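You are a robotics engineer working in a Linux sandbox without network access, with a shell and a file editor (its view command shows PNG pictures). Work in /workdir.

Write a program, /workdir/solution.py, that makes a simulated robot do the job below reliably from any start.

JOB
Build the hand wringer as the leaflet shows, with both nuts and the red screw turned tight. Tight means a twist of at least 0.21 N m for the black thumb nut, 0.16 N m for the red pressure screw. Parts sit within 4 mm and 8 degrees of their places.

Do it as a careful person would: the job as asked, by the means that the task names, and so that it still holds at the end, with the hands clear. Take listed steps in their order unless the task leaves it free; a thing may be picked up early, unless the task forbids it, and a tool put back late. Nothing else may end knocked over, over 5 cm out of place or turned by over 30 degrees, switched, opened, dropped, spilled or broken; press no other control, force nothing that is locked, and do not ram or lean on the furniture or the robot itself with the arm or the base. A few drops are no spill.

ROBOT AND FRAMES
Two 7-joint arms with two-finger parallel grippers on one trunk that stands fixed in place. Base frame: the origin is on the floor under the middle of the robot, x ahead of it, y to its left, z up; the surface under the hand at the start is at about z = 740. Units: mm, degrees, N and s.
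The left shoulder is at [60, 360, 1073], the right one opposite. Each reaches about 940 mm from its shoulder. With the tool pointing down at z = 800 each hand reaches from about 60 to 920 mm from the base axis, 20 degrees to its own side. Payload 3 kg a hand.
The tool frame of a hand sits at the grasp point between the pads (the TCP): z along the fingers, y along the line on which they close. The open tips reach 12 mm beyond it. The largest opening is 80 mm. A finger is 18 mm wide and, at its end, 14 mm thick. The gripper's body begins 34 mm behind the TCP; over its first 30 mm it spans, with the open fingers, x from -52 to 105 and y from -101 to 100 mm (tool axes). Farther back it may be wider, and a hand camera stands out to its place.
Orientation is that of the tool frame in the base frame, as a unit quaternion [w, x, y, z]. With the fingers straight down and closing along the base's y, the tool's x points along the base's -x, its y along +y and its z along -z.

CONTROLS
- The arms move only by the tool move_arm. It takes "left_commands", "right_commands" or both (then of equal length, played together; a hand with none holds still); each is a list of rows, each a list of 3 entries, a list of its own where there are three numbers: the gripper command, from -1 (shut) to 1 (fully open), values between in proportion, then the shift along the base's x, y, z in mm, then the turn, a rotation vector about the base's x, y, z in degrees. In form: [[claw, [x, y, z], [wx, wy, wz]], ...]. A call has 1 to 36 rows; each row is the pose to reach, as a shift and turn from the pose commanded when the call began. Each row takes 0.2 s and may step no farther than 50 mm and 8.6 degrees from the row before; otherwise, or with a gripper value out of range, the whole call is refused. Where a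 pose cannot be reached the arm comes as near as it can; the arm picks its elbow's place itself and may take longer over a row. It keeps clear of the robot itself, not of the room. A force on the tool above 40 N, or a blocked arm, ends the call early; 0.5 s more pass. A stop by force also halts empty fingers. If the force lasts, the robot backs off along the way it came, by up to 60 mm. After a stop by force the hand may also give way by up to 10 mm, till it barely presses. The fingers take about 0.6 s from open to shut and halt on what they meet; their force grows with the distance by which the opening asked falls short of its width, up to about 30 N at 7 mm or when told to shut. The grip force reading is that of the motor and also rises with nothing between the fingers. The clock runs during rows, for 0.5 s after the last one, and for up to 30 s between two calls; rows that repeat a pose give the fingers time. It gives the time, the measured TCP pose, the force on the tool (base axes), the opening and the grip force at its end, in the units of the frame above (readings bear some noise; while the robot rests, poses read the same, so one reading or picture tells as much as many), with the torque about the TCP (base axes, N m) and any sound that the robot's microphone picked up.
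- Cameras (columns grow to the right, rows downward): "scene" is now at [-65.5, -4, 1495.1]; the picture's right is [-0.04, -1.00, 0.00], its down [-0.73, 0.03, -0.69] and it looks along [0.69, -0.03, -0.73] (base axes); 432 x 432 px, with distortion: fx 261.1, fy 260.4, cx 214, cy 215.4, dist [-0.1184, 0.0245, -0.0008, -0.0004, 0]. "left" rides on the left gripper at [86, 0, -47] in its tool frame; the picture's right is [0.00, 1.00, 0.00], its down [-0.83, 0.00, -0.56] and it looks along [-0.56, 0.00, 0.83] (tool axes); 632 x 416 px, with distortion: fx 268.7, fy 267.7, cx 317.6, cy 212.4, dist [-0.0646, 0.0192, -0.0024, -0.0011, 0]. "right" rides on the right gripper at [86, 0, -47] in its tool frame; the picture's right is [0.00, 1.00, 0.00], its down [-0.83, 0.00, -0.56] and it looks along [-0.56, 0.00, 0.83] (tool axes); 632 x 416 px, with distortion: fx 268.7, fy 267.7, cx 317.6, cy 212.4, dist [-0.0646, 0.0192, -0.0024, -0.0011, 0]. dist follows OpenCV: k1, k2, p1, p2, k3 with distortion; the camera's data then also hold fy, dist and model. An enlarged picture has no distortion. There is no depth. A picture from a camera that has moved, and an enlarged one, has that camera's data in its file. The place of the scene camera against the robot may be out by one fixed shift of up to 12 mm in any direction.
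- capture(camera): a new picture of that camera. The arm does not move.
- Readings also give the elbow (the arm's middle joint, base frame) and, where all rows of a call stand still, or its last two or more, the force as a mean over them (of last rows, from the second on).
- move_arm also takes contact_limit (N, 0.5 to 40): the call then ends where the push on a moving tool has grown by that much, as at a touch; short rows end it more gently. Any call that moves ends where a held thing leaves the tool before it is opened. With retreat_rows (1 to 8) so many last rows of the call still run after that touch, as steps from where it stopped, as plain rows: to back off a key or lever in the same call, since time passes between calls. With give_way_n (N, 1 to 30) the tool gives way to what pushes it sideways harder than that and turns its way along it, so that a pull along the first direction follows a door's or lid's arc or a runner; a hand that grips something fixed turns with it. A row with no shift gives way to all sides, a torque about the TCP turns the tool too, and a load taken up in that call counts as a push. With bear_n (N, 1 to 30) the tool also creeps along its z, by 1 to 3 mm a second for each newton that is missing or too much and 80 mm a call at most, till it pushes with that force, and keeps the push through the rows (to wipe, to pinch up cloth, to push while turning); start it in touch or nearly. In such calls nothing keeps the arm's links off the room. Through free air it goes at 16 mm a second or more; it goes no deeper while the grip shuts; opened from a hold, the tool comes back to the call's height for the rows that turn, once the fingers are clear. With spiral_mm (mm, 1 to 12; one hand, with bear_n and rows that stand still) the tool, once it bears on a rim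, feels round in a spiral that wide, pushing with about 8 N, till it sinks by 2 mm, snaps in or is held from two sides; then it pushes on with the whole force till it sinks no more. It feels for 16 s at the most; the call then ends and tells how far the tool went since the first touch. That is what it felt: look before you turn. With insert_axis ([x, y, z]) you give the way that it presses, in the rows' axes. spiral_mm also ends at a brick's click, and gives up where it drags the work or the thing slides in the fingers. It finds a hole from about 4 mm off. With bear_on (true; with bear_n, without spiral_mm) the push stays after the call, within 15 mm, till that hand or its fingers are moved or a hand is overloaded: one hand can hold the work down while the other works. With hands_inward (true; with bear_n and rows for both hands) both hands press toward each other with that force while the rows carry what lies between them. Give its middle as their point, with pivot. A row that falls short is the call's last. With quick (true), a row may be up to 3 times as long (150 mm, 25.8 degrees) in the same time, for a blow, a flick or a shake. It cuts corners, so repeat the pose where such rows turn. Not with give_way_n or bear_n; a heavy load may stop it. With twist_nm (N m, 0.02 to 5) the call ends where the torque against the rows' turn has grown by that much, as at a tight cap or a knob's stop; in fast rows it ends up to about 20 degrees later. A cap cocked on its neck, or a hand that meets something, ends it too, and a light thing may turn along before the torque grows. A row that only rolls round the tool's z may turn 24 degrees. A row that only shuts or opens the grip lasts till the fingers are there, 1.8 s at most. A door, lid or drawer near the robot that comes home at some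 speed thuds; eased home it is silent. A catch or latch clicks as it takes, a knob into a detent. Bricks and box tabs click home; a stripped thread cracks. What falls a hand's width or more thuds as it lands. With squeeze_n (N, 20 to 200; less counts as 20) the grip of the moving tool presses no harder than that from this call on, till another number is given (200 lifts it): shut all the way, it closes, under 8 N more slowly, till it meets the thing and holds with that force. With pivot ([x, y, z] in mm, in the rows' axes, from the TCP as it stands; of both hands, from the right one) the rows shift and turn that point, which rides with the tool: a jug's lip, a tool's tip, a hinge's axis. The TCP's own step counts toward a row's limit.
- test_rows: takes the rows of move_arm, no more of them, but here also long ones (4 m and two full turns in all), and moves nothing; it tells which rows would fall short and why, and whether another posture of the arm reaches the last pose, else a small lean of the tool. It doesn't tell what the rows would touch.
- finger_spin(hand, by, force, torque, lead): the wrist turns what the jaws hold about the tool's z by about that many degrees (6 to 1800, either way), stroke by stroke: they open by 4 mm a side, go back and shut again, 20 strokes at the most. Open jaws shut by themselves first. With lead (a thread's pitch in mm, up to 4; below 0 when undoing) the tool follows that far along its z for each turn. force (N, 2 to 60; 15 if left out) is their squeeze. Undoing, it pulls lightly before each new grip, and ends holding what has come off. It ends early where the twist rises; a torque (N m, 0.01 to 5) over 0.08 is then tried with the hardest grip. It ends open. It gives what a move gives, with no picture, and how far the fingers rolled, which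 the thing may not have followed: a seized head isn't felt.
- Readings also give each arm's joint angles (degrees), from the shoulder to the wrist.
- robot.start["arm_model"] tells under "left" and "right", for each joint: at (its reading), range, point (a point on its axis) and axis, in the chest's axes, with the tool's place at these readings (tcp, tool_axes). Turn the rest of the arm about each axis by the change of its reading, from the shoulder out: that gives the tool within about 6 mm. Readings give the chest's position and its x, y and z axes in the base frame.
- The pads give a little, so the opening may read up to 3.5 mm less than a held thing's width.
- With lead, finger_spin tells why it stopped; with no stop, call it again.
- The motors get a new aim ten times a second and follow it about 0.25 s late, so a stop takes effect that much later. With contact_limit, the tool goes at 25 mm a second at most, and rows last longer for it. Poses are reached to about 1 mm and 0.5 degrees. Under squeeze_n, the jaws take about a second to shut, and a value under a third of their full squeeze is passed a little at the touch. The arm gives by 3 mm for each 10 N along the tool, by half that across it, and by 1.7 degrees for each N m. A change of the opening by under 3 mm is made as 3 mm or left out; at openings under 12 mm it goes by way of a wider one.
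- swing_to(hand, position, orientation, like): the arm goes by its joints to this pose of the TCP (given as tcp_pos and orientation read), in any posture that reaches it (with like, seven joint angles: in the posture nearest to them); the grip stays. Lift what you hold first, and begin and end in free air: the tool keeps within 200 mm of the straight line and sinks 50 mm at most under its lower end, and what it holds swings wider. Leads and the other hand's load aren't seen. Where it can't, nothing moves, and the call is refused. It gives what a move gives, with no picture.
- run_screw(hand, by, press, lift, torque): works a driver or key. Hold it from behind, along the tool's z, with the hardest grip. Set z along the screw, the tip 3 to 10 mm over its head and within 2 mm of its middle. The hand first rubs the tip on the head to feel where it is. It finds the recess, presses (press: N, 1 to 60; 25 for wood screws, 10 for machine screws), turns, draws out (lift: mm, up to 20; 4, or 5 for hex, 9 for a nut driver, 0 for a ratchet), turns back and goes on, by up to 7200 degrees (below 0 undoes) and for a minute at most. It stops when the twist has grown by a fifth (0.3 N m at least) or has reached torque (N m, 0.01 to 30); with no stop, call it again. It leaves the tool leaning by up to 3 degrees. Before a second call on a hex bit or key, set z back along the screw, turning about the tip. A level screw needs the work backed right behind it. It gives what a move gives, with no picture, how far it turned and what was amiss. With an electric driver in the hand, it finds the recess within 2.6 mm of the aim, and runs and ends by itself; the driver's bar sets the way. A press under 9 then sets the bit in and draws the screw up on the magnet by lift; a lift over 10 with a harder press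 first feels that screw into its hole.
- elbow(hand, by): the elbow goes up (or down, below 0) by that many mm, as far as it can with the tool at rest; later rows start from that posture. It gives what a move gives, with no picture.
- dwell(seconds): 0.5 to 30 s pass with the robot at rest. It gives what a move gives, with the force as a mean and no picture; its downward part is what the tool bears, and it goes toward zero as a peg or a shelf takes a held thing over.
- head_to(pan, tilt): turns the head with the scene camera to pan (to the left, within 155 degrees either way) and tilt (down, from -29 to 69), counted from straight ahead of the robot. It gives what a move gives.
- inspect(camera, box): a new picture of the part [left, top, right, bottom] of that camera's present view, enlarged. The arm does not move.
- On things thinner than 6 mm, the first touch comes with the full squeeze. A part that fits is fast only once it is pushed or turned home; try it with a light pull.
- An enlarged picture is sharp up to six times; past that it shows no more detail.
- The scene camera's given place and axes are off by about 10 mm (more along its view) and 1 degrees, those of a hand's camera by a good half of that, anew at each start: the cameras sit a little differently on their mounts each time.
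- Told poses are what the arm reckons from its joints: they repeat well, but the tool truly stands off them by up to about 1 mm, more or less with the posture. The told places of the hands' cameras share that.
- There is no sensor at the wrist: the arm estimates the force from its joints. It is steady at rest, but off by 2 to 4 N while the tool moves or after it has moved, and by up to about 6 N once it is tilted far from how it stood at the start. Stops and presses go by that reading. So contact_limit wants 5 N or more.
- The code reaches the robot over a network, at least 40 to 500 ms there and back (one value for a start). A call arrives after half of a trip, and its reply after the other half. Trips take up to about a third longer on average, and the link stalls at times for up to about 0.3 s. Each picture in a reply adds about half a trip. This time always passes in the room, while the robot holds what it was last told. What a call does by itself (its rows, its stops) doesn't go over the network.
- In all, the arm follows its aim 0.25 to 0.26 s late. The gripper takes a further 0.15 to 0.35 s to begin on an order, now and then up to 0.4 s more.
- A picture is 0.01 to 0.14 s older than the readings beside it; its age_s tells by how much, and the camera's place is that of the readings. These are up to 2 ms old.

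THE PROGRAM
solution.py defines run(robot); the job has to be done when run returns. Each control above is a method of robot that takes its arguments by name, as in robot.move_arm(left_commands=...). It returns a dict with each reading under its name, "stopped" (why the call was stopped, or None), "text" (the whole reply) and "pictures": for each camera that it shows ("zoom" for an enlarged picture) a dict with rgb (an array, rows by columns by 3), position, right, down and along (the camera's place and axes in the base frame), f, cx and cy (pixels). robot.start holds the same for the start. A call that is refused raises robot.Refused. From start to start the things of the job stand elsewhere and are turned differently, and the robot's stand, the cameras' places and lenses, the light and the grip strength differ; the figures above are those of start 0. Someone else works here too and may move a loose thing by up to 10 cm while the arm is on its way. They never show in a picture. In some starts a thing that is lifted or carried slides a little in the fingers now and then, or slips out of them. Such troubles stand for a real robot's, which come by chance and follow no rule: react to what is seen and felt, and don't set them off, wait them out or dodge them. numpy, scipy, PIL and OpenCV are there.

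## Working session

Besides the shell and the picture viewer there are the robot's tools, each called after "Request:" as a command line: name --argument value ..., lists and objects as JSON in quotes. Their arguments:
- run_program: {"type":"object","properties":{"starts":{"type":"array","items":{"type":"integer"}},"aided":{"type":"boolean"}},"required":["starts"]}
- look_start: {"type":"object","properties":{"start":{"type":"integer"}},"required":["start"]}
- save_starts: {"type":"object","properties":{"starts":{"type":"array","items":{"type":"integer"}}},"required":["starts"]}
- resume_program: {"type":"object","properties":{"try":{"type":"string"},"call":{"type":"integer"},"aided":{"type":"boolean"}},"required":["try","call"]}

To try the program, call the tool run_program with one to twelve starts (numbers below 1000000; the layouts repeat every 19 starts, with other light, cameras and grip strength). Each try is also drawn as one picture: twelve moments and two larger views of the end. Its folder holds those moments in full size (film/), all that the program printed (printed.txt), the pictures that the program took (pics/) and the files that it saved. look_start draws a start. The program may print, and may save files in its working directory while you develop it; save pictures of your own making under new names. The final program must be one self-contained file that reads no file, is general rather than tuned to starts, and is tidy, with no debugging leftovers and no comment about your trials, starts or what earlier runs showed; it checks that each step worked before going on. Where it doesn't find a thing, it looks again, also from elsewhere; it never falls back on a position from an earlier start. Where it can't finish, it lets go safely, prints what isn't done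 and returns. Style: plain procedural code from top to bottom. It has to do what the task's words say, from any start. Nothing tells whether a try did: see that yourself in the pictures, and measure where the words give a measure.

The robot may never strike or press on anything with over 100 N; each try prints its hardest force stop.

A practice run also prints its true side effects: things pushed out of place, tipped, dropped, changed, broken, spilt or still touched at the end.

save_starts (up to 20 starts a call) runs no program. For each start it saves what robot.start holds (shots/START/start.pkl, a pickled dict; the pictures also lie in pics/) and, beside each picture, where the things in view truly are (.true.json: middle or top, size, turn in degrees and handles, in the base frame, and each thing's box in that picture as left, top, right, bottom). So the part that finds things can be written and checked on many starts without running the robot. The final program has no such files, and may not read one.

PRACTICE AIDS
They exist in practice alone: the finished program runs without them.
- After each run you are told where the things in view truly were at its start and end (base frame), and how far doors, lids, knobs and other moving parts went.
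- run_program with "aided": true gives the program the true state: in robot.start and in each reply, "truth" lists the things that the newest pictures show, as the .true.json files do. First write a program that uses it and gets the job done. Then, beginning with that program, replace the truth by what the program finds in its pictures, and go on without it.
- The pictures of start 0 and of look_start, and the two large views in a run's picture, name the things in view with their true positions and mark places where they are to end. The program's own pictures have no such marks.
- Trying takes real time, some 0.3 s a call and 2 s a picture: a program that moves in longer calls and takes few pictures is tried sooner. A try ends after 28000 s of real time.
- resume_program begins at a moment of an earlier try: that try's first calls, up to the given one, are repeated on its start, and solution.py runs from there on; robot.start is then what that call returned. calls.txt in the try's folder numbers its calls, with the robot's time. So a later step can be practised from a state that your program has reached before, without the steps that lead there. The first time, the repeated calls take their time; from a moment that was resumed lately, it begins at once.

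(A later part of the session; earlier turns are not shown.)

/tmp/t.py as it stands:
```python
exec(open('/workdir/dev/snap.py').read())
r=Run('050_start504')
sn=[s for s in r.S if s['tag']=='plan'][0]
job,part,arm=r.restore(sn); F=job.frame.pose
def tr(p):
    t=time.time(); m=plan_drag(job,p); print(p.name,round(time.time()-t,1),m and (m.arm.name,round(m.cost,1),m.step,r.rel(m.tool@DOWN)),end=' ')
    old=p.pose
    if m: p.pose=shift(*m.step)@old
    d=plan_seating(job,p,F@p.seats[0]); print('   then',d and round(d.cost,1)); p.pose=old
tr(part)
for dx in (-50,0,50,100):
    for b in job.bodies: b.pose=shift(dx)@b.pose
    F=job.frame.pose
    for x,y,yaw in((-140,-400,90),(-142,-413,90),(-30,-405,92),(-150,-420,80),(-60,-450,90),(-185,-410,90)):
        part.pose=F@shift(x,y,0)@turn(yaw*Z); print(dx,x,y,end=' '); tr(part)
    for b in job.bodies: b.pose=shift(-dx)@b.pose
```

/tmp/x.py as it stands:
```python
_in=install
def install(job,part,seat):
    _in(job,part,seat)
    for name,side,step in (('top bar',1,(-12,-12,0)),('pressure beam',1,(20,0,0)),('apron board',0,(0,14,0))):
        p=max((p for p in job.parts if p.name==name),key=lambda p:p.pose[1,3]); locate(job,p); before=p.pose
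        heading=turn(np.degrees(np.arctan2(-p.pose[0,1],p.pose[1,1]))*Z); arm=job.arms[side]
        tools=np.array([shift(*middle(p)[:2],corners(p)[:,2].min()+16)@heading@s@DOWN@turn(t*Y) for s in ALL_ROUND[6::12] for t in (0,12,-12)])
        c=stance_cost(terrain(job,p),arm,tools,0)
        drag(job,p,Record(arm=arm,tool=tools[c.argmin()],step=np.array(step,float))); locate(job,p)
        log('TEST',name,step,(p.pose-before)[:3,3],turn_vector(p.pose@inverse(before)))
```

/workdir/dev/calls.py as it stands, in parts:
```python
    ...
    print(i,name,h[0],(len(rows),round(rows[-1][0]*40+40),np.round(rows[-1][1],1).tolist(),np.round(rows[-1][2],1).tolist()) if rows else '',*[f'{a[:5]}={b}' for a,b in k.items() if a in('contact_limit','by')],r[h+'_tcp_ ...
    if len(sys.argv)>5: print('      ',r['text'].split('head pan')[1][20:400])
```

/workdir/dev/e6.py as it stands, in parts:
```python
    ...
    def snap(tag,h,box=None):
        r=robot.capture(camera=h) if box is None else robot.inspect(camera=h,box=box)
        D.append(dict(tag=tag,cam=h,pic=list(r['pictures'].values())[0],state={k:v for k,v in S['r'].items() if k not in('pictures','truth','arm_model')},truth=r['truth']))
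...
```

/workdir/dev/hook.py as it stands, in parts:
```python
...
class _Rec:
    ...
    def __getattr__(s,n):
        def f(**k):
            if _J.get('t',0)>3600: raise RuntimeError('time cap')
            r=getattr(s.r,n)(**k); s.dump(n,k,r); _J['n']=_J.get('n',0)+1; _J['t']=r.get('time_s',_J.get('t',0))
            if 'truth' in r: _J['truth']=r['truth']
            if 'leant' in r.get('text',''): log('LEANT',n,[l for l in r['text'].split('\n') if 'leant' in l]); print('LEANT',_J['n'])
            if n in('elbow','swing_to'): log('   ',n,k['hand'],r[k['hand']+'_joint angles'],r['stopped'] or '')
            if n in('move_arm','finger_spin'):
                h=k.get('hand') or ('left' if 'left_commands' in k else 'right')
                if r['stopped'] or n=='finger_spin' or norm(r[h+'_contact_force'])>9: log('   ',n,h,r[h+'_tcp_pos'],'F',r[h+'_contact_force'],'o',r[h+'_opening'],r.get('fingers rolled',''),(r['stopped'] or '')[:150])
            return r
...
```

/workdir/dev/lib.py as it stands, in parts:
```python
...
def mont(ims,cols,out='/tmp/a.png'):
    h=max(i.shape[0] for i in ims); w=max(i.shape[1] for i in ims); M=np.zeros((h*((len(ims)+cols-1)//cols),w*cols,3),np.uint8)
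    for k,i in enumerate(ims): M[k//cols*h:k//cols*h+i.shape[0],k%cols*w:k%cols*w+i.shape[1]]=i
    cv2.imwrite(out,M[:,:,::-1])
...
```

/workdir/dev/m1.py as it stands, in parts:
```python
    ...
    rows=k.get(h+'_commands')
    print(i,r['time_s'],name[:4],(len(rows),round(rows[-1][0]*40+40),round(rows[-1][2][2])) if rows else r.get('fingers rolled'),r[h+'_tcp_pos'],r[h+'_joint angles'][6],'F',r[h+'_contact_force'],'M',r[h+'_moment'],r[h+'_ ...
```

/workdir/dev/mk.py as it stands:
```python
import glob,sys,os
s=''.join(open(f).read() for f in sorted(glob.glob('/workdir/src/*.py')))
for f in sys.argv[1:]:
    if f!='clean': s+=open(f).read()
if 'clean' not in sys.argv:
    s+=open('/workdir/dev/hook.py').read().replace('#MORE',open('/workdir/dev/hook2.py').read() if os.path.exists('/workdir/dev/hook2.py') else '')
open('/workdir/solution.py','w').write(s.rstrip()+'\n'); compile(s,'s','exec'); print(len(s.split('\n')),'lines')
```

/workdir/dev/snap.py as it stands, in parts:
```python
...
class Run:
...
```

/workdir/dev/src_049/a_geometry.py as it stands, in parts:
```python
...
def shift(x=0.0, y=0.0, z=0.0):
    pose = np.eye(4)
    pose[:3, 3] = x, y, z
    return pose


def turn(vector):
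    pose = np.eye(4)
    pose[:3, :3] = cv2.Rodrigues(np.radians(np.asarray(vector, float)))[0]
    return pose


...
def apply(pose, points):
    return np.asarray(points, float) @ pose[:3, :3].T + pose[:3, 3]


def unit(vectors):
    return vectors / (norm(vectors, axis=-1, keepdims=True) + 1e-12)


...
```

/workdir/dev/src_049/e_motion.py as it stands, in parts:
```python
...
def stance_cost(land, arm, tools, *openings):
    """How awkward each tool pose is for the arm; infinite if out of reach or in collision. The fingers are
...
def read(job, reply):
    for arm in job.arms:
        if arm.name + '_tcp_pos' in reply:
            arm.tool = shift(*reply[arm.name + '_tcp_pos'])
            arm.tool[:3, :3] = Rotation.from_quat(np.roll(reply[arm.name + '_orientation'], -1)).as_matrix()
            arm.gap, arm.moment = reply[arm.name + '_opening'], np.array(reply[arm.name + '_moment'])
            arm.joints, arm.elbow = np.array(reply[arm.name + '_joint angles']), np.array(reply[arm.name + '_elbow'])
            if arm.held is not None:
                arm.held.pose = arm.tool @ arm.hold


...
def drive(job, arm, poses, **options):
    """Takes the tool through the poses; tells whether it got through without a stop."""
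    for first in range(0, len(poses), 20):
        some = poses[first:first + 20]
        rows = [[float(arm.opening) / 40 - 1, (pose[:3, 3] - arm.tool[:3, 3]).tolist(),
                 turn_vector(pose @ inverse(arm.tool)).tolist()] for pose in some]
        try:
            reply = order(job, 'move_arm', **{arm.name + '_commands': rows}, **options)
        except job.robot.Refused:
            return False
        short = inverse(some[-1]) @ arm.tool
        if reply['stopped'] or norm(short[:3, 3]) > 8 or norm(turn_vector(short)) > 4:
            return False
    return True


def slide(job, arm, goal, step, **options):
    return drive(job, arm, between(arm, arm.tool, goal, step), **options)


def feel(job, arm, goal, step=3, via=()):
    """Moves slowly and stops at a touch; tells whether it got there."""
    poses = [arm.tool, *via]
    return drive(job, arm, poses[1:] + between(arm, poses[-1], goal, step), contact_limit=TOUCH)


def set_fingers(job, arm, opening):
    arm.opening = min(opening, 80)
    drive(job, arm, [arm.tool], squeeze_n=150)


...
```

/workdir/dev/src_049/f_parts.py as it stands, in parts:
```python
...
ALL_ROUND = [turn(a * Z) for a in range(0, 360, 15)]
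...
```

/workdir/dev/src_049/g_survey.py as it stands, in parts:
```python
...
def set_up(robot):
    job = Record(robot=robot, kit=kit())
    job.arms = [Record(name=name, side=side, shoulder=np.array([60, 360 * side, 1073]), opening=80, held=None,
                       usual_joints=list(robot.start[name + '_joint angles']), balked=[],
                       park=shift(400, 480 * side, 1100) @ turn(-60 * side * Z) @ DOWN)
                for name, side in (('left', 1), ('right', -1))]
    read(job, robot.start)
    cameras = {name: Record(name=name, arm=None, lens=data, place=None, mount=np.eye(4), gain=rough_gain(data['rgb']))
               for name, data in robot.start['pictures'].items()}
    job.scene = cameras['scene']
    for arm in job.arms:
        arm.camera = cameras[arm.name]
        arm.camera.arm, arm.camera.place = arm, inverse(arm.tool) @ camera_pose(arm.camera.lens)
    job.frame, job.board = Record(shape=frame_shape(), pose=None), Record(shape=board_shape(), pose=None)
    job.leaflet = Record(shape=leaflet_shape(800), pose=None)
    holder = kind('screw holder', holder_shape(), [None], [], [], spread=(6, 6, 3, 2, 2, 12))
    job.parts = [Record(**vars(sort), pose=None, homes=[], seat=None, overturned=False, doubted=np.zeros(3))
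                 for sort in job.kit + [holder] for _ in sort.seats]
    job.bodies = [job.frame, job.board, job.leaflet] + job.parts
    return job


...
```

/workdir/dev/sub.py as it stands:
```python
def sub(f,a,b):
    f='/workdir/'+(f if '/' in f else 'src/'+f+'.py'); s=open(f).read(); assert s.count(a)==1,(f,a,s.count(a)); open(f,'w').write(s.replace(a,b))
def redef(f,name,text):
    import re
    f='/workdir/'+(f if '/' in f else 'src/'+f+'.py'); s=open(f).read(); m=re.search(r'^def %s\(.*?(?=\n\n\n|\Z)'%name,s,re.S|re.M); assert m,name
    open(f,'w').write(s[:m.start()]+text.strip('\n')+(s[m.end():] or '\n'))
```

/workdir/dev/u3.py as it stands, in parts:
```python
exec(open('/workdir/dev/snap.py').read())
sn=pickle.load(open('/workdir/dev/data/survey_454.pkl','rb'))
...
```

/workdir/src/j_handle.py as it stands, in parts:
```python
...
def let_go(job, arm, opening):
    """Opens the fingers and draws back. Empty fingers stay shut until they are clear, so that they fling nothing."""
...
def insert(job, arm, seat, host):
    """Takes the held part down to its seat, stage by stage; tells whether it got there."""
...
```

Request:
resume_program --try "049_start504" --call 70

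```text
start 504: the program ran to its end; ended at 569 s after 168 calls; force stops 2, the hardest at 49 N; side effects: none; picture: runs/051_start504/film.png
truly, at the start (base frame, mm): drip gutter middle [475.0, -485.0, 761.0], turned 0.0 degrees; crank roller middle [394.0, -72.0, 765.0], turned -90.0 degrees; plain roller middle [475.0, 176.0, 770.0], turned 0.0 degrees; bearing block middle [653.0, 376.0, 764.0], turned -77.0 degrees; red spring middle [650.0, 230.0, 761.0], turned -90.0 degrees; apron board middle [470.0, 265.0, 759.0], turned 0.0 degrees; bearing block middle [650.0, 290.0, 764.0], turned -90.0 degrees; red spring middle [650.0, 175.0, 761.0], turned -90.0 degrees; apron board middle [470.0, 347.0, 759.0], turned 0.0 degrees; black pressure beam middle [422.0, -307.0, 761.0], turned 174.0 degrees; green top bar middle [475.0, -392.0, 766.0], turned 0.0 degrees; black thumb nut middle [657.0, -392.0, 756.0], turned -34.0 degrees; black thumb nut middle [655.0, -283.0, 756.0], turned 93.0 degrees; red pressure screw middle [645.0, -480.0, 784.0], turned -90.0 degrees; wringer leaflet middle [843.0, -354.0, 873.0], turned -94.0 degrees; screw holder middle [645.0, -480.0, 769.0], turned -90.0 degrees
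truly, at the end (base frame, mm): drip gutter middle [565.0, -50.0, 772.0], turned 90.0 degrees; crank roller middle [394.0, -72.0, 766.0], turned -90.0 degrees; plain roller middle [475.0, 176.0, 770.0], turned 0.0 degrees; bearing block middle [653.0, 376.0, 764.0], turned -77.0 degrees; red spring middle [650.0, 230.0, 761.0], turned -90.0 degrees; apron board middle [470.0, 265.0, 759.0], turned 0.0 degrees; bearing block middle [650.0, 290.0, 764.0], turned -90.0 degrees; red spring middle [650.0, 175.0, 761.0], turned -90.0 degrees; apron board middle [470.0, 359.0, 759.0], turned 1.0 degrees; black pressure beam middle [422.0, -307.0, 761.0], turned 174.0 degrees; green top bar middle [466.0, -403.0, 766.0], turned -1.0 degrees; black thumb nut middle [657.0, -392.0, 756.0], turned -34.0 degrees; black thumb nut middle [655.0, -283.0, 756.0], turned 93.0 degrees; red pressure screw middle [645.0, -480.0, 784.0], turned -90.0 degrees; screw holder middle [645.0, -480.0, 769.0], turned -90.0 degrees
6, in hang_crank
    if not find_crank(job, roller):
           ~~~~~~~~~~^^^^^^^^^^^^^
  File "solution.py", line 2005, in f
    t=_time.process_time(); r=g(*a,**k); _J['dt']=round(_time.process_time()-t,1); after(r,*a,**k); return r
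                              ~^^^^^^^^
  File "solution.py", line 1331, in find_crank
    seat, others, pictures = job.frame.pose @ roller.seat, known(job, roller), []
                             ~~~~~~~~~~~~~~~^~~~~~~~~~~~~
ValueError: matmul: Input operand 1 does not have enough dimensions (has 0, gufunc core with signature (n?,k),(k,m?)->(n?,m?) requires 1)
```

```bash
cd /workdir; cut -c1-250 runs/051_start504/log.txt | grep -v elbow | head -60
```

```text
 210.5 #10 look drip gutter False [ -89.8 -433.1    1.4   -0.9    0.7  -90.2] 0.32 3.6
 254.5 #28 stock 5.3 [('drip gutt', [-142.0, -413.0, 1.0]), ('crank rol', [-149.0, 15.0, 21.0]), ('apron boa', [-95.0, 396.0, 6.0]), ('apron boa', [-95.0, 314.0, 6.0]), ('plain rol', [-90.0, 226.0, 21.0]), ('bearing b', [85.0, 339.0, 0.0]), ('bearing
 272.1 #34 look drip gutter True [-142.4 -414.1    1.3   -1.1   -1.1  -89.9] 0.58 1.7
 272.1 #34 PLAN DRAG drip gutter right 3.3 [ -3.58 -13.53   0.  ] [-142.4 -413.8   16.6   -0.1   12.1    0.1] 2.0
 281.4 #37 DRAGGED [-142.4 -414.1    1.3   -1.1   -1.1  -89.9]
 292.7 #43 look drip gutter True [-142.7 -413.6    0.2   -1.3   -1.7  -90.2] 0.74 1.0
 292.7 #43 PLAN DRAG drip gutter right 3.4 [ -3.65 -13.51   0.  ] [-142.7 -413.2   14.8   -0.    12.1   -0.2] 1.9
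 313.9 #50     move_arm right [423.4, -463.0, 767.0] F [-0.2, 0.6, -0.2] o 0.0  stopped in row 7 (right hand): the force on the tool changed by as much as was asked; the commanded pose now lies on the row's line, as far along as t
 316.5 #51     move_arm right [420.7, -474.3, 766.6] F [1.8, 7.2, 7.3] o 0.0  
 318.8 #52 DRAGGED [-145.8 -427.2    0.2   -1.3   -1.7  -89.9]
 336.4 #61 look drip gutter True [-145.  -422.1    1.    -1.    -1.8  -90.6] 0.5 3.0
 336.4 #61 plan drip gutter right 3.9 w 56 64 pick [-146.1 -421.5   21.1   -1.7   11.5   -0.8] put [ 0.  -0.8 31.3 -9.4  9.4 89.6] 0.2
 347.5 #65 grasp False 63.8 [-145.  -422.1    1.    -1.    -1.8  -90.6] 0.38
 366.0 #74 look drip gutter True [-144.8 -422.     0.9   -1.1   -1.8  -90.6] 0.53 3.0
 366.0 #74 plan drip gutter right 3.9 w 56 64 pick [-145.8 -421.4   21.    -1.8   11.6   -0.9] put [ 0.  -0.8 31.3 -9.4  9.4 89.6] 0.2
 384.7 #80 grasp True 55.9 [-144.8 -422.     0.9   -1.1   -1.8  -90.6] 0.49
 402.8 #86   measure True [ 0.1 -0.2 57.4  0.   0.5 -0.4] tool in part [-0.6 -0.6 20.6 -9.9  9.1 89.8] 0.93 1.3
 407.8 #89   measure True [-0.  -0.1 28.4 -0.1 -0.1  0. ] tool in part [-0.1 -1.  21.1 -9.6  9.2 89.8] 0.95 0.3
 411.9 #92   measure True [ 0.3  0.  11.1 -0.  -0.4 -0. ] tool in part [-0.1 -0.8 20.8 -9.5  9.2 89.8] 0.96 0.3
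 411.9 #92 insert True 55.9
 427.0 #99 look drip gutter True [-0.2  0.2 10.8 -0.2  1.   0.1] 0.9 1.4
 440.6 #106 look top bar True [ -90.  -341.7    5.9    0.2   -0.1   89.9] 0.85 1.2
 457.7 #112     move_arm right [475.6, -390.9, 789.4] F [-0.4, 1.3, -1.1] o 0.0  stopped in row 20 (right hand): the force on the tool changed by as much as was asked; the commanded pose now lies on the row's line, as far along as 
 460.4 #113     move_arm right [466.5, -401.8, 789.3] F [3.8, 4.9, 8.4] o 0.0  
 462.8 #114 DRAGGED [-101.7 -353.6    5.9    0.2   -0.1   89.8]
 474.9 #121 look top bar True [ -99.3 -352.8    5.9    0.2   -0.2   88.6] 0.85 1.2
 474.9 #121 TEST top bar (-12, -12, 0) [ -9.38 -11.16  -0.07] [ 0.09 -0.01 -1.25]
 487.2 #128 look pressure beam True [-143.1 -256.6    5.4   -0.5    0.6   83.6] 0.75 1.9
 502.6 #134     move_arm right [422.8, -306.3, 782.3] F [0.3, 1.2, -0.8] o 0.0  stopped in row 4 (right hand): the force on the tool changed by as much as was asked; the commanded pose now lies on the row's line, as far along as t
 504.5 #135     move_arm right [428.4, -306.4, 781.7] F [-0.9, 1.2, -1.0] o 9.9  stopped in row 5 (right hand): the force on the tool passed its limit at 49 N (the readings are from after the stop); the commanded pose is now the me
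 506.7 #137     move_arm right [428.5, -306.4, 782.0] F [1.3, 0.3, -0.9] o 0.0  stopped in row 1 (right hand): the force on the tool passed its limit at 40 N (the readings are from after the stop); the commanded pose is now the me
 506.7 #137 DRAGGED [-122.9 -256.7    5.4   -0.5    0.6   83.6]
 517.8 #143 look pressure beam True [-142.3 -256.4    4.8   -0.6    0.5   83.7] 0.7 1.9
 517.8 #143 TEST pressure beam (20, 0, 0) [ 0.87  0.13 -0.6 ] [-0.02 -0.11  0.  ]
 533.8 #150 look apron board True [-95.1 396.5   5.4  -0.2  -0.1  90. ] 0.92 1.4
 552.3 #156     move_arm left [470.6, 346.7, 776.4] F [-1.4, 0.0, 0.8] o 0.0  stopped in row 7 (left hand): the force on the tool changed by as much as was asked; the commanded pose now lies on the row's line, as far along as th
 554.8 #157     move_arm left [470.8, 359.7, 776.3] F [-1.0, -5.2, 7.7] o 0.0  
 557.3 #158 DRAGGED [-94.9 410.8   5.4  -0.2  -0.1  90. ]
 567.9 #164 look apron board True [-95.  408.7   6.   -0.1   0.2  90.5] 0.73 1.2
 567.9 #164 TEST apron board (0, 14, 0) [ 0.09 12.25  0.62] [-0.13  0.22  0.43]
 567.9 #164 DONE drip gutter [0.4 1. ]
 567.9 #164 Traceback (most recent call last):
  File "solution.py", line 2060, in run
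    try: _run(_Rec(robot))
         ~~~~^^^^^^^^^^^^^
  File "solution.py", line 1934, in run
    hanging = hang_crank(job, 6.5)
  File "solution.py", line 2005, in f
    t=_time.process_time(); r=g(*a,**k); _J['dt']=round(_time.process_time()-t,1); after(r,*a,**k); return r
                              ~^^^^^^^^
  File "solution.py", line 1906, in hang_crank
    if not find_crank(job, roller):
           ~~~~~~~~~~^^^^^^^^^^^^^
  File "solution.py", line 2005, in f
    t=_time.process_time(); r=g(*a,**k); _J['dt']=round(_time.process_time()-t,1); after(r,*a,**k); return r
                              ~^^^^^^^^
  File "solution.py", line 1331, in find_crank
    seat, others, pictures = job.frame.pose @ roller.seat, known(job, roller), []
                             ~~~~~~~~~~~~~~~^~~~~~~~~~~~~
ValueError: matmul: Input operand 1 does not have enough dimensions (has 0, gufunc core with signature (n?,k),(k,m?)->(n?,m?) requires 1)
```

```bash
cd /workdir; cat > /tmp/q.py <<'E'
exec(open('/workdir/dev/snap.py').read())
r=Run('051_start504')
for n in (51,113,132,133,134,135,136,137,138,157):
    c,k,x=r.R[n]; h='left' if n==157 else 'right'
    if c!='move_arm': print(n,c); continue
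    T=shift(*x[h+'_tcp_pos']); T[:3,:3]=Rotation.from_quat(np.roll(x[h+'_orientation'],-1)).as_matrix()
    print(n,x['time_s'],x[h+'_tcp_pos'],'z',T[:3,2].round(2),'y',T[:3,1].round(2),x[h+'_opening'],x[h+'_grip_force'],x[h+'_contact_force'],x[h+'_joint angles'],{a:b for a,b in k.items() if 'comm' not in a},len(k[h+'_commands']),k[h+'_commands'][-1][0],np.round(k[h+'_commands'][-1][1],1))
    if n in(135,137): print('    ',x['text'][x['text'].index('head pan'):][:700])
fs=[r.files[i] for i in sorted(r.files) if 122<=i<=143]
mont([cv2.resize(cv2.imread(f),(474,312))[:,:,::-1] for f in fs][:9],3)
E
OMP_NUM_THREADS=1 python3 /tmp/q.py
```

```text
51 316.5 [420.7, -474.3, 766.6] z [-0.2  -0.   -0.98] y [ 0.  1. -0.] 0.0 33.7 [1.8, 7.2, 7.3] [18.1, 21.6, -29.1, 150.0, 20.7, 24.0, -30.0] {'bear_n': 8} 8 -1.0 [ -3.7 -13.5   0. ]
113 460.4 [466.5, -401.8, 789.3] z [ 0.  0. -1.] y [-0.  1.  0.] 0.0 33.6 [3.8, 4.9, 8.4] [25.8, 17.8, -25.0, 151.6, 32.2, 14.2, -29.5] {'bear_n': 8} 9 -1.0 [-12. -12.   0.]
132 496.1 [422.2, -306.1, 823.8] z [-0.21  0.03 -0.98] y [0.11 0.99 0.  ] 0.0 33.7 [-0.8, 1.8, -1.1] [22.4, 6.4, -13.8, 154.1, 9.1, 31.8, 6.4] {'squeeze_n': 150} 1 -1.0 [0. 0. 0.]
133 501.0 [422.6, -305.5, 784.2] z [-0.21  0.03 -0.98] y [0.11 0.99 0.  ] 0.0 34.1 [-0.2, 2.4, -0.7] [21.1, 14.2, -11.2, 152.8, 14.5, 25.8, 2.3] {'contact_limit': 7} 20 -1.0 [  0.1  -0.  -39.8]
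134 502.6 [422.8, -306.3, 782.3] z [-0.2   0.02 -0.98] y [ 0.11  0.99 -0.  ] 0.0 34.0 [0.3, 1.2, -0.8] [21.2, 14.6, -11.2, 152.9, 14.6, 24.8, 2.7] {'contact_limit': 7} 10 -1.0 [ -0.2  -0.6 -20. ]
135 504.5 [428.4, -306.4, 781.7] z [-0.2   0.02 -0.98] y [0.11 0.99 0.  ] 9.9 0.0 [-0.9, 1.2, -1.0] [21.0, 15.1, -11.2, 152.0, 14.6, 25.1, 2.6] {'bear_n': 8} 11 -1.0 [20.  0.  0.]
     head pan, tilt: [-0.1, 47.0]
stops so far: 1, the hardest at 49 N
stopped in row 5 (right hand): the force on the tool passed its limit at 49 N (the readings are from after the stop); the commanded pose is now the measured one
136 505.7 [428.3, -306.4, 781.6] z [-0.2   0.02 -0.98] y [0.11 0.99 0.  ] 0.0 0.1 [-1.7, 0.2, 2.5] [21.0, 15.1, -11.2, 152.0, 14.6, 25.1, 2.6] {'squeeze_n': 150} 1 -1.0 [0. 0. 0.]
137 506.7 [428.5, -306.4, 782.0] z [-0.2   0.02 -0.98] y [0.11 0.99 0.  ] 0.0 0.1 [1.3, 0.3, -0.9] [21.0, 15.1, -11.2, 152.0, 14.6, 25.1, 2.6] {} 7 -1.0 [-0. -0. 55.]
     head pan, tilt: [-0.1, 47.0]
stops so far: 2, the hardest at 49 N
stopped in row 1 (right hand): the force on the tool passed its limit at 40 N (the readings are from after the stop); the commanded pose is now the measured one
138 inspect
157 554.8 [470.8, 359.7, 776.3] z [ 0.  0. -1.] y [-0.  1. -0.] 0.0 33.7 [-1.0, -5.2, 7.7] [13.6, 18.6, -9.8, 151.7, 17.5, 10.4, -12.7] {'bear_n': 8} 8 -1.0 [ 0. 14.  0.]
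```

View /tmp/a.png

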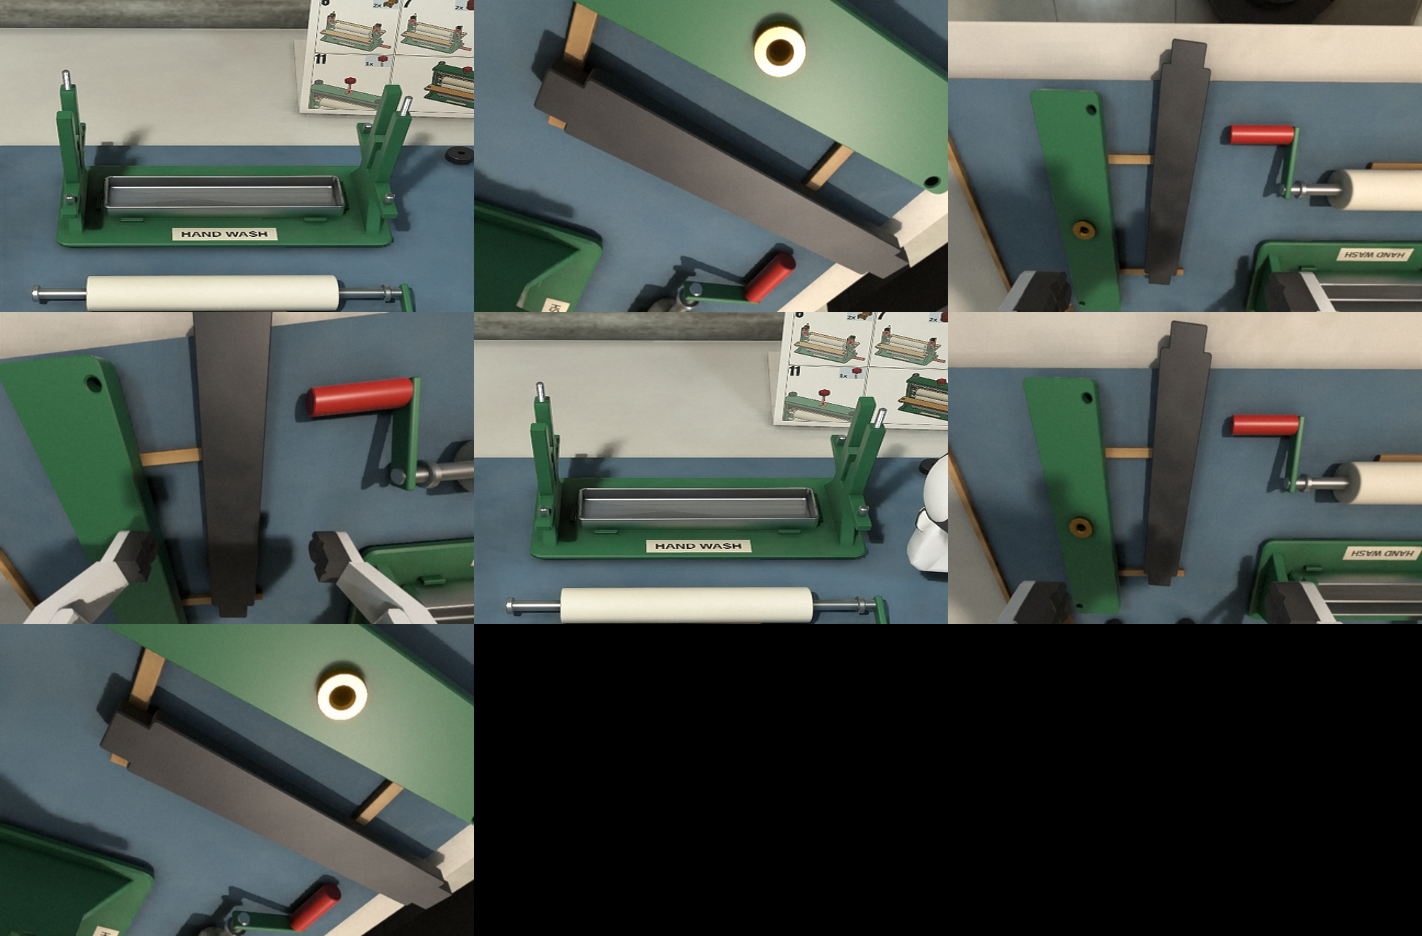

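```bash
cd /workdir; cat > /tmp/e.py <<'E'
import sys
sys.path.insert(0,'dev')
from sub import sub
sub('i_plan','''stance_cost(land, arm, tools, 0) + stance_cost(land, arm, shift(*step) @ tools, 0)''','''stance_cost(land, arm, tools, 6) + stance_cost(land, arm, shift(*step) @ tools, 6)''')
sub('j_handle','''Sets the shut fingertips on a part, or in it if it is hollow, and slides it along."""''','''Sets the fingertips on a part, or in it if it is hollow, and slides it along. The arm gives a little."""''')
sub('j_handle','''        set_fingers(job, arm, 0)
        feel(job, arm, shift(z=-5) @ move.tool, 2)
        slide(job, arm, shift(*move.step) @ arm.tool, 2, bear_n=8)
        let_go(job, arm, 0)
''','''        set_fingers(job, arm, 6)
        feel(job, arm, shift(z=-5) @ move.tool, 2)
        slide(job, arm, shift(*move.step + 3 * unit(move.step)) @ arm.tool, 2, bear_n=8)
        let_go(job, arm, 6)
''')
sub('j_handle','if drags < 3 else','if drags < 5 else')
E
python3 /tmp/e.py; sed -i "s|('apron board',0,(0,14,0))):|('pressure beam',1,(15,5,0)),('apron board',0,(0,14,0)),('apron board',0,(20,0,0))):|" /tmp/x.py; echo "def hang_crank(job,t): return True" >> /tmp/x.py; OMP_NUM_THREADS=1 python3 dev/resc.py 049_start504 0 -1 1 /tmp/x.py
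```

```text
2068 lines
```

Request:
resume_program --try "049_start504" --call 70

```text
start 504: the program ran to its end; ended at 640 s after 207 calls; force stops 3, the hardest at 55 N; side effects: none; picture: runs/052_start504/film.png
truly, at the start (base frame, mm): drip gutter middle [475.0, -485.0, 761.0], turned 0.0 degrees; crank roller middle [394.0, -72.0, 765.0], turned -90.0 degrees; plain roller middle [475.0, 176.0, 770.0], turned 0.0 degrees; bearing block middle [653.0, 376.0, 764.0], turned -77.0 degrees; red spring middle [650.0, 230.0, 761.0], turned -90.0 degrees; apron board middle [470.0, 265.0, 759.0], turned 0.0 degrees; bearing block middle [650.0, 290.0, 764.0], turned -90.0 degrees; red spring middle [650.0, 175.0, 761.0], turned -90.0 degrees; apron board middle [470.0, 347.0, 759.0], turned 0.0 degrees; black pressure beam middle [422.0, -307.0, 761.0], turned 174.0 degrees; green top bar middle [475.0, -392.0, 766.0], turned 0.0 degrees; black thumb nut middle [657.0, -392.0, 756.0], turned -34.0 degrees; black thumb nut middle [655.0, -283.0, 756.0], turned 93.0 degrees; red pressure screw middle [645.0, -480.0, 784.0], turned -90.0 degrees; wringer leaflet middle [843.0, -354.0, 873.0], turned -94.0 degrees; screw holder middle [645.0, -480.0, 769.0], turned -90.0 degrees
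truly, at the end (base frame, mm): drip gutter middle [564.0, -49.0, 772.0], turned 90.0 degrees; crank roller middle [394.0, -72.0, 766.0], turned -90.0 degrees; plain roller middle [475.0, 176.0, 770.0], turned 0.0 degrees; bearing block middle [653.0, 376.0, 764.0], turned -77.0 degrees; red spring middle [650.0, 230.0, 761.0], turned -90.0 degrees; apron board middle [470.0, 265.0, 759.0], turned 0.0 degrees; bearing block middle [650.0, 290.0, 764.0], turned -90.0 degrees; red spring middle [650.0, 175.0, 761.0], turned -90.0 degrees; apron board middle [471.0, 358.0, 760.0], turned 0.0 degrees; black pressure beam middle [423.0, -307.0, 761.0], turned 174.0 degrees; green top bar middle [469.0, -399.0, 766.0], turned 0.0 degrees; black thumb nut middle [657.0, -392.0, 756.0], turned -34.0 degrees; black thumb nut middle [655.0, -283.0, 756.0], turned 93.0 degrees; red pressure screw middle [645.0, -480.0, 784.0], turned -90.0 degrees; screw holder middle [645.0, -480.0, 769.0], turned -90.0 degrees
Not done: crank roller, apron board, apron board, plain roller, bearing block, bearing block, red spring, red spring, pressure beam, top bar, thumb nut, thumb nut, pressure screw
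```

```bash
cd /workdir; cut -c1-220 runs/052_start504/log.txt | grep -v "elbow\|stock" | head -60
```

```text
 210.3 #10 look drip gutter False [ -89.8 -433.1    1.4   -0.9    0.7  -90.2] 0.3 3.3
 271.0 #34 look drip gutter True [-142.2 -413.9    1.1   -1.1   -1.   -89.9] 0.64 1.5
 271.0 #34 PLAN DRAG drip gutter right 3.3 [ -3.58 -13.53   0.  ] [-142.2 -413.6   16.4   -0.1   12.1    0.1] 1.9
 280.1 #37 DRAGGED [-142.2 -413.9    1.1   -1.1   -1.   -89.9]
 291.3 #43 look drip gutter True [-142.6 -413.6    0.4   -1.4   -1.7  -90.1] 0.75 1.0
 291.3 #43 PLAN DRAG drip gutter right 3.4 [ -3.64 -13.52   0.  ] [-142.7 -413.2   15.1   -0.    12.1   -0.2] 1.9
 312.1 #50     move_arm right [422.4, -463.1, 767.1] F [0.5, 2.1, 0.2] o 6.1  stopped in row 8 (right hand): the force on the tool changed by as much as was asked; the commanded pose now lies on the row's line, as far al
 314.9 #51     move_arm right [419.6, -478.9, 766.7] F [1.7, 4.2, 8.9] o 6.1  
 316.0 #52     move_arm right [419.6, -479.0, 766.7] F [1.4, 3.7, 8.5] o 5.7  
 318.4 #53 DRAGGED [-146.3 -427.1    0.5   -1.4   -1.7  -90.1]
 330.8 #60 look drip gutter True [-143.8 -427.9    0.2   -1.6   -1.6  -93.5] 0.8 1.3
 330.8 #60 plan drip gutter right 1.7 w 56 70 pick [-128.8 -428.1   20.2   -2.     0.    -3.5] put [ 0.  15.  31.2  0.  -0.  90. ] 0.2
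 348.3 #66 grasp True 55.9 [-143.9 -427.9    0.2   -1.6   -1.6  -93.5] 0.95
 366.7 #72   measure True [-0.2 -0.2 57.7  0.7  0.6 -0.4] tool in part [ 0.2 15.5 20.7 -0.9  0.1 90.3] 0.92 1.6
 372.1 #75   measure True [ 0.4 -0.3 28.6  0.2 -0.5  0.2] tool in part [ 0.  16.1 20.8 -0.6  0.3 90.4] 0.93 0.3
 374.9 #78   measure True [ 0.2 -0.5 28.4 -0.3 -0.  -0.3] tool in part [-0.2 15.8 20.4 -0.7  0.4 90.4] 0.96 0.3
 377.7 #81   measure True [ 0.2 -0.5 28.4 -0.2 -0.  -0.3] tool in part [-0.1 15.8 20.5 -0.7  0.3 90.4] 0.96 0.3
 382.8 #85   measure True [-0.6  0.4 11.3  0.3  0.   0.2] tool in part [ 0.2 16.  20.7 -0.7  0.4 90.3] 0.95 0.3
 382.8 #85 insert True 55.9
 398.7 #92 look drip gutter True [-1.   1.2 10.8 -0.2  1.   0.2] 0.89 1.6
 412.7 #99 look top bar True [ -90.1 -341.7    5.6    0.1   -0.1   89.8] 0.85 1.4
 429.8 #105     move_arm right [475.3, -391.1, 789.3] F [-1.6, 0.8, -0.6] o 5.3  stopped in row 20 (right hand): the force on the tool changed by as much as was asked; the commanded pose now lies on the row's line, as fa
 432.8 #106     move_arm right [463.5, -404.1, 788.8] F [1.5, 5.6, 9.1] o 5.3  
 433.9 #107     move_arm right [463.5, -404.1, 789.0] F [1.4, 5.3, 9.3] o 5.3  
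 436.3 #108 DRAGGED [-101.3 -353.6    5.6    0.1   -0.1   89.8]
 448.4 #115 look top bar True [ -96.5 -348.8    5.7    0.2   -0.2   89.8] 0.85 1.4
 448.4 #115 TEST top bar (-12, -12, 0) [-6.45 -7.14  0.11] [ 0.11  0.04 -0.03]
 461.0 #122 look pressure beam True [-142.8 -256.5    4.6   -0.7    0.6   83.6] 0.75 2.1
 476.6 #128     move_arm right [423.0, -306.1, 782.1] F [-1.5, 1.0, -0.9] o 6.5  stopped in row 3 (right hand): the force on the tool changed by as much as was asked; the commanded pose now lies on the row's line, as far
 478.2 #129     move_arm right [424.6, -305.8, 781.9] F [-2.4, 1.4, -0.5] o 6.5  stopped in row 4 (right hand): the force on the tool passed its limit at 40 N (the readings are from after the stop); the commanded pose is
 481.8 #131 DRAGGED [-121.6 -256.8    4.6   -0.7    0.6   83.6]
 492.6 #137 look pressure beam True [-141.9 -256.3    5.    -0.6    0.5   83.6] 0.71 2.2
 492.6 #137 TEST pressure beam (20, 0, 0) [0.83 0.17 0.36] [ 0.11 -0.06 -0.05]
 505.7 #144 look pressure beam True [-142.1 -256.9    5.4   -1.     1.1   83.7] 0.74 2.2
 521.6 #150     move_arm right [423.7, -306.3, 781.6] F [-1.2, 1.1, -0.8] o 6.8  stopped in row 5 (right hand): the force on the tool changed by as much as was asked; the commanded pose now lies on the row's line, as far
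 524.6 #151     move_arm right [437.4, -301.3, 781.8] F [1.5, 0.5, -0.6] o 6.8  stopped in row 10 (right hand): the force on the tool passed its limit at 40 N (the readings are from after the stop); the commanded pose is
 528.1 #153 DRAGGED [-127.8 -251.7    5.4   -1.     1.1   83.6]
 538.0 #158 look pressure beam True [-142.1 -256.5    5.2   -0.6    0.5   83.7] 0.72 2.2
 538.0 #158 TEST pressure beam (15, 5, 0) [-0.04  0.39 -0.2 ] [ 0.6  -0.16  0.01]
 554.0 #165 look apron board True [-95.4 396.4   5.6  -0.2  -0.1  90.1] 0.97 1.6
 572.8 #171     move_arm left [469.8, 347.2, 776.3] F [0.0, 0.9, 0.8] o 4.9  stopped in row 8 (left hand): the force on the tool changed by as much as was asked; the commanded pose now lies on the row's line, as far alon
 575.5 #172     move_arm left [470.6, 361.7, 776.4] F [1.1, -7.0, 7.6] o 4.6  
 576.7 #173     move_arm left [470.6, 361.8, 776.5] F [1.1, -6.9, 7.7] o 4.6  
 579.0 #174 DRAGGED [-95.5 411.    5.5  -0.2  -0.1  90. ]
 589.9 #180 look apron board True [-94.2 407.8   5.7  -0.1   0.1  90.3] 0.8 1.4
 589.9 #180 TEST apron board (0, 14, 0) [ 1.12 11.48  0.16] [-0.06  0.24  0.21]
 600.9 #186 look apron board True [-94.1 407.7   5.7  -0.1   0.2  90.3] 0.79 1.4
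 615.0 #191     move_arm left [471.5, 358.3, 776.5] F [-0.9, 1.4, 0.6] o 4.9  stopped in row 7 (left hand): the force on the tool changed by as much as was asked; the commanded pose now lies on the row's line, as far alo
 616.6 #192     move_arm left [473.4, 358.0, 776.1] F [-0.9, 1.0, 0.5] o 4.9  stopped in row 4 (left hand): the force on the tool passed its limit at 55 N (the readings are from after the stop); the commanded pose is now
 620.1 #194 DRAGGED [-73.8 407.9   5.6  -0.1   0.2  90.3]
 629.7 #199 look apron board True [-93.2 407.8   5.7  -0.1   0.  -89.7] 0.84 2.3
 629.7 #199 TEST apron board (20, 0, 0) [0.82 0.13 0.04] [  -0.03   -0.29 -179.97]
 629.7 #199 DONE drip gutter [1.4 1. ]
 639.4 #203 end cpu 47.718120032
```

```bash
cd /workdir; cat > /tmp/e.py <<'E'
import sys
sys.path.insert(0,'dev')
from sub import sub
sub('i_plan','''    for spin, length in product(ALL_ROUND, (14, 24, 36, 50)):
        step = apply(heading @ spin, length * X)
''','''    for bearing, length in product((0, 15, -15, 180, 165, -165), (14, 24, 36, 50)):
        step = apply(heading @ turn(bearing * Z), length * X)
''')
sub('i_plan','''"""How to slide a long, flat part that lies too close to something to where the fingers can take it.''','''"""How to slide a long, flat part sideways, away from something that leaves the fingers no room to take it.''')
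E
python3 /tmp/e.py; sed -n '/^def plan_drag/,/^def plan_turnover/p' src/i_plan.py; OMP_NUM_THREADS=1 python3 /tmp/t.py | head -8; python3 dev/mk.py; awk 'length>120' src/*.py
```

```text
def plan_drag(job, part):
    """How to slide a long, flat part sideways, away from something that leaves the fingers no room to take it.
    Gives a move, with the tool's pose on the part and the step; or None, also if there is no need."""
    land, bottom = terrain(job, part), corners(part)[:, 2].min()
    picks = np.array([part.pose @ same @ grip.start for grip in part.grips for same in part.alike])
    openings = np.repeat([grip.opening for grip in part.grips], len(part.alike))

    def taking(step):
        return min(stance_cost(land, arm, shift(*step) @ picks, openings).min() for arm in job.arms)

    flat = not part.small and part.axis is None and abs(part.pose[2, 2]) > 0.95
    present = taking(0 * Z) if flat and bottom < job.frame.pose[2, 3] + 10 else 0
    if present < 7:
        return None
    heading = turn(np.degrees(np.arctan2(-part.pose[0, 1], part.pose[1, 1])) * Z)
    tools = np.array([shift(*middle(part)[:2], bottom + 16) @ heading @ spin @ DOWN @ turn(tilt * Y)
                      for spin, tilt in product(ALL_ROUND[6::12], (0, 12, -12, 24, -24))])
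    body, best = skin(part.shape, 8), None
    for bearing, length in product((0, 15, -15, 180, 165, -165), (14, 24, 36, 50)):
        step = apply(heading @ turn(bearing * Z), length * X)
        way = np.array([shift(*share * step + 3 * Z) @ part.pose for share in np.linspace(6 / length, 1, 8)])
        if headroom(land, way, body)[:, 0].min() > 0:
            costs = [stance_cost(land, arm, tools, 6) + stance_cost(land, arm, shift(*step) @ tools, 6)
                     for arm in job.arms] + taking(step) + length / 15
            side, k = np.unravel_index(costs.argmin(), costs.shape)
            if costs.min() < (best.cost if best else present):
                best = Record(cost=costs.min(), arm=job.arms[side], tool=tools[k], step=step)
    return best


def plan_turnover(job, part):
drip gutter 0.7 ('right', np.float64(3.3), array([ -3.63, -13.52,   0.  ]), array([-142.2, -413.1,   16.3,   -0. ,   12.1,   -0.1]))    then 1.6
-50 -140 -400 drip gutter 0.6 ('right', np.float64(4.9), array([  0.02, -24.  ,   0.  ]), array([-140. , -400. ,   15.9,   -0.1,   12.1,   -0. ]))    then 2.8
-50 -142 -413 drip gutter 0.5 ('right', np.float64(3.9), array([ -3.61, -13.53,   0.  ]), array([-142. , -413. ,   15.9,   -0.1,   12.1,   -0. ]))    then 2.8
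-50 -30 -405 drip gutter 0.3 None    then None
-50 -150 -420 drip gutter 0.2 None    then 4.9
-50 -60 -450 drip gutter 0.2 None    then 0.5
-50 -185 -410 drip gutter 0.5 ('right', np.float64(3.6), array([  3.64, -13.52,   0.  ]), array([-185. , -410. ,   15.9,   -0.1,   12.1,   -0. ]))    then 3.9
0 -140 -400 drip gutter 0.8 ('right', np.float64(4.2), array([  0.02, -24.  ,   0.  ]), array([-140. , -400. ,   15.9,   -0.1,   12.1,   -0. ]))    then 2.5
2039 lines
```

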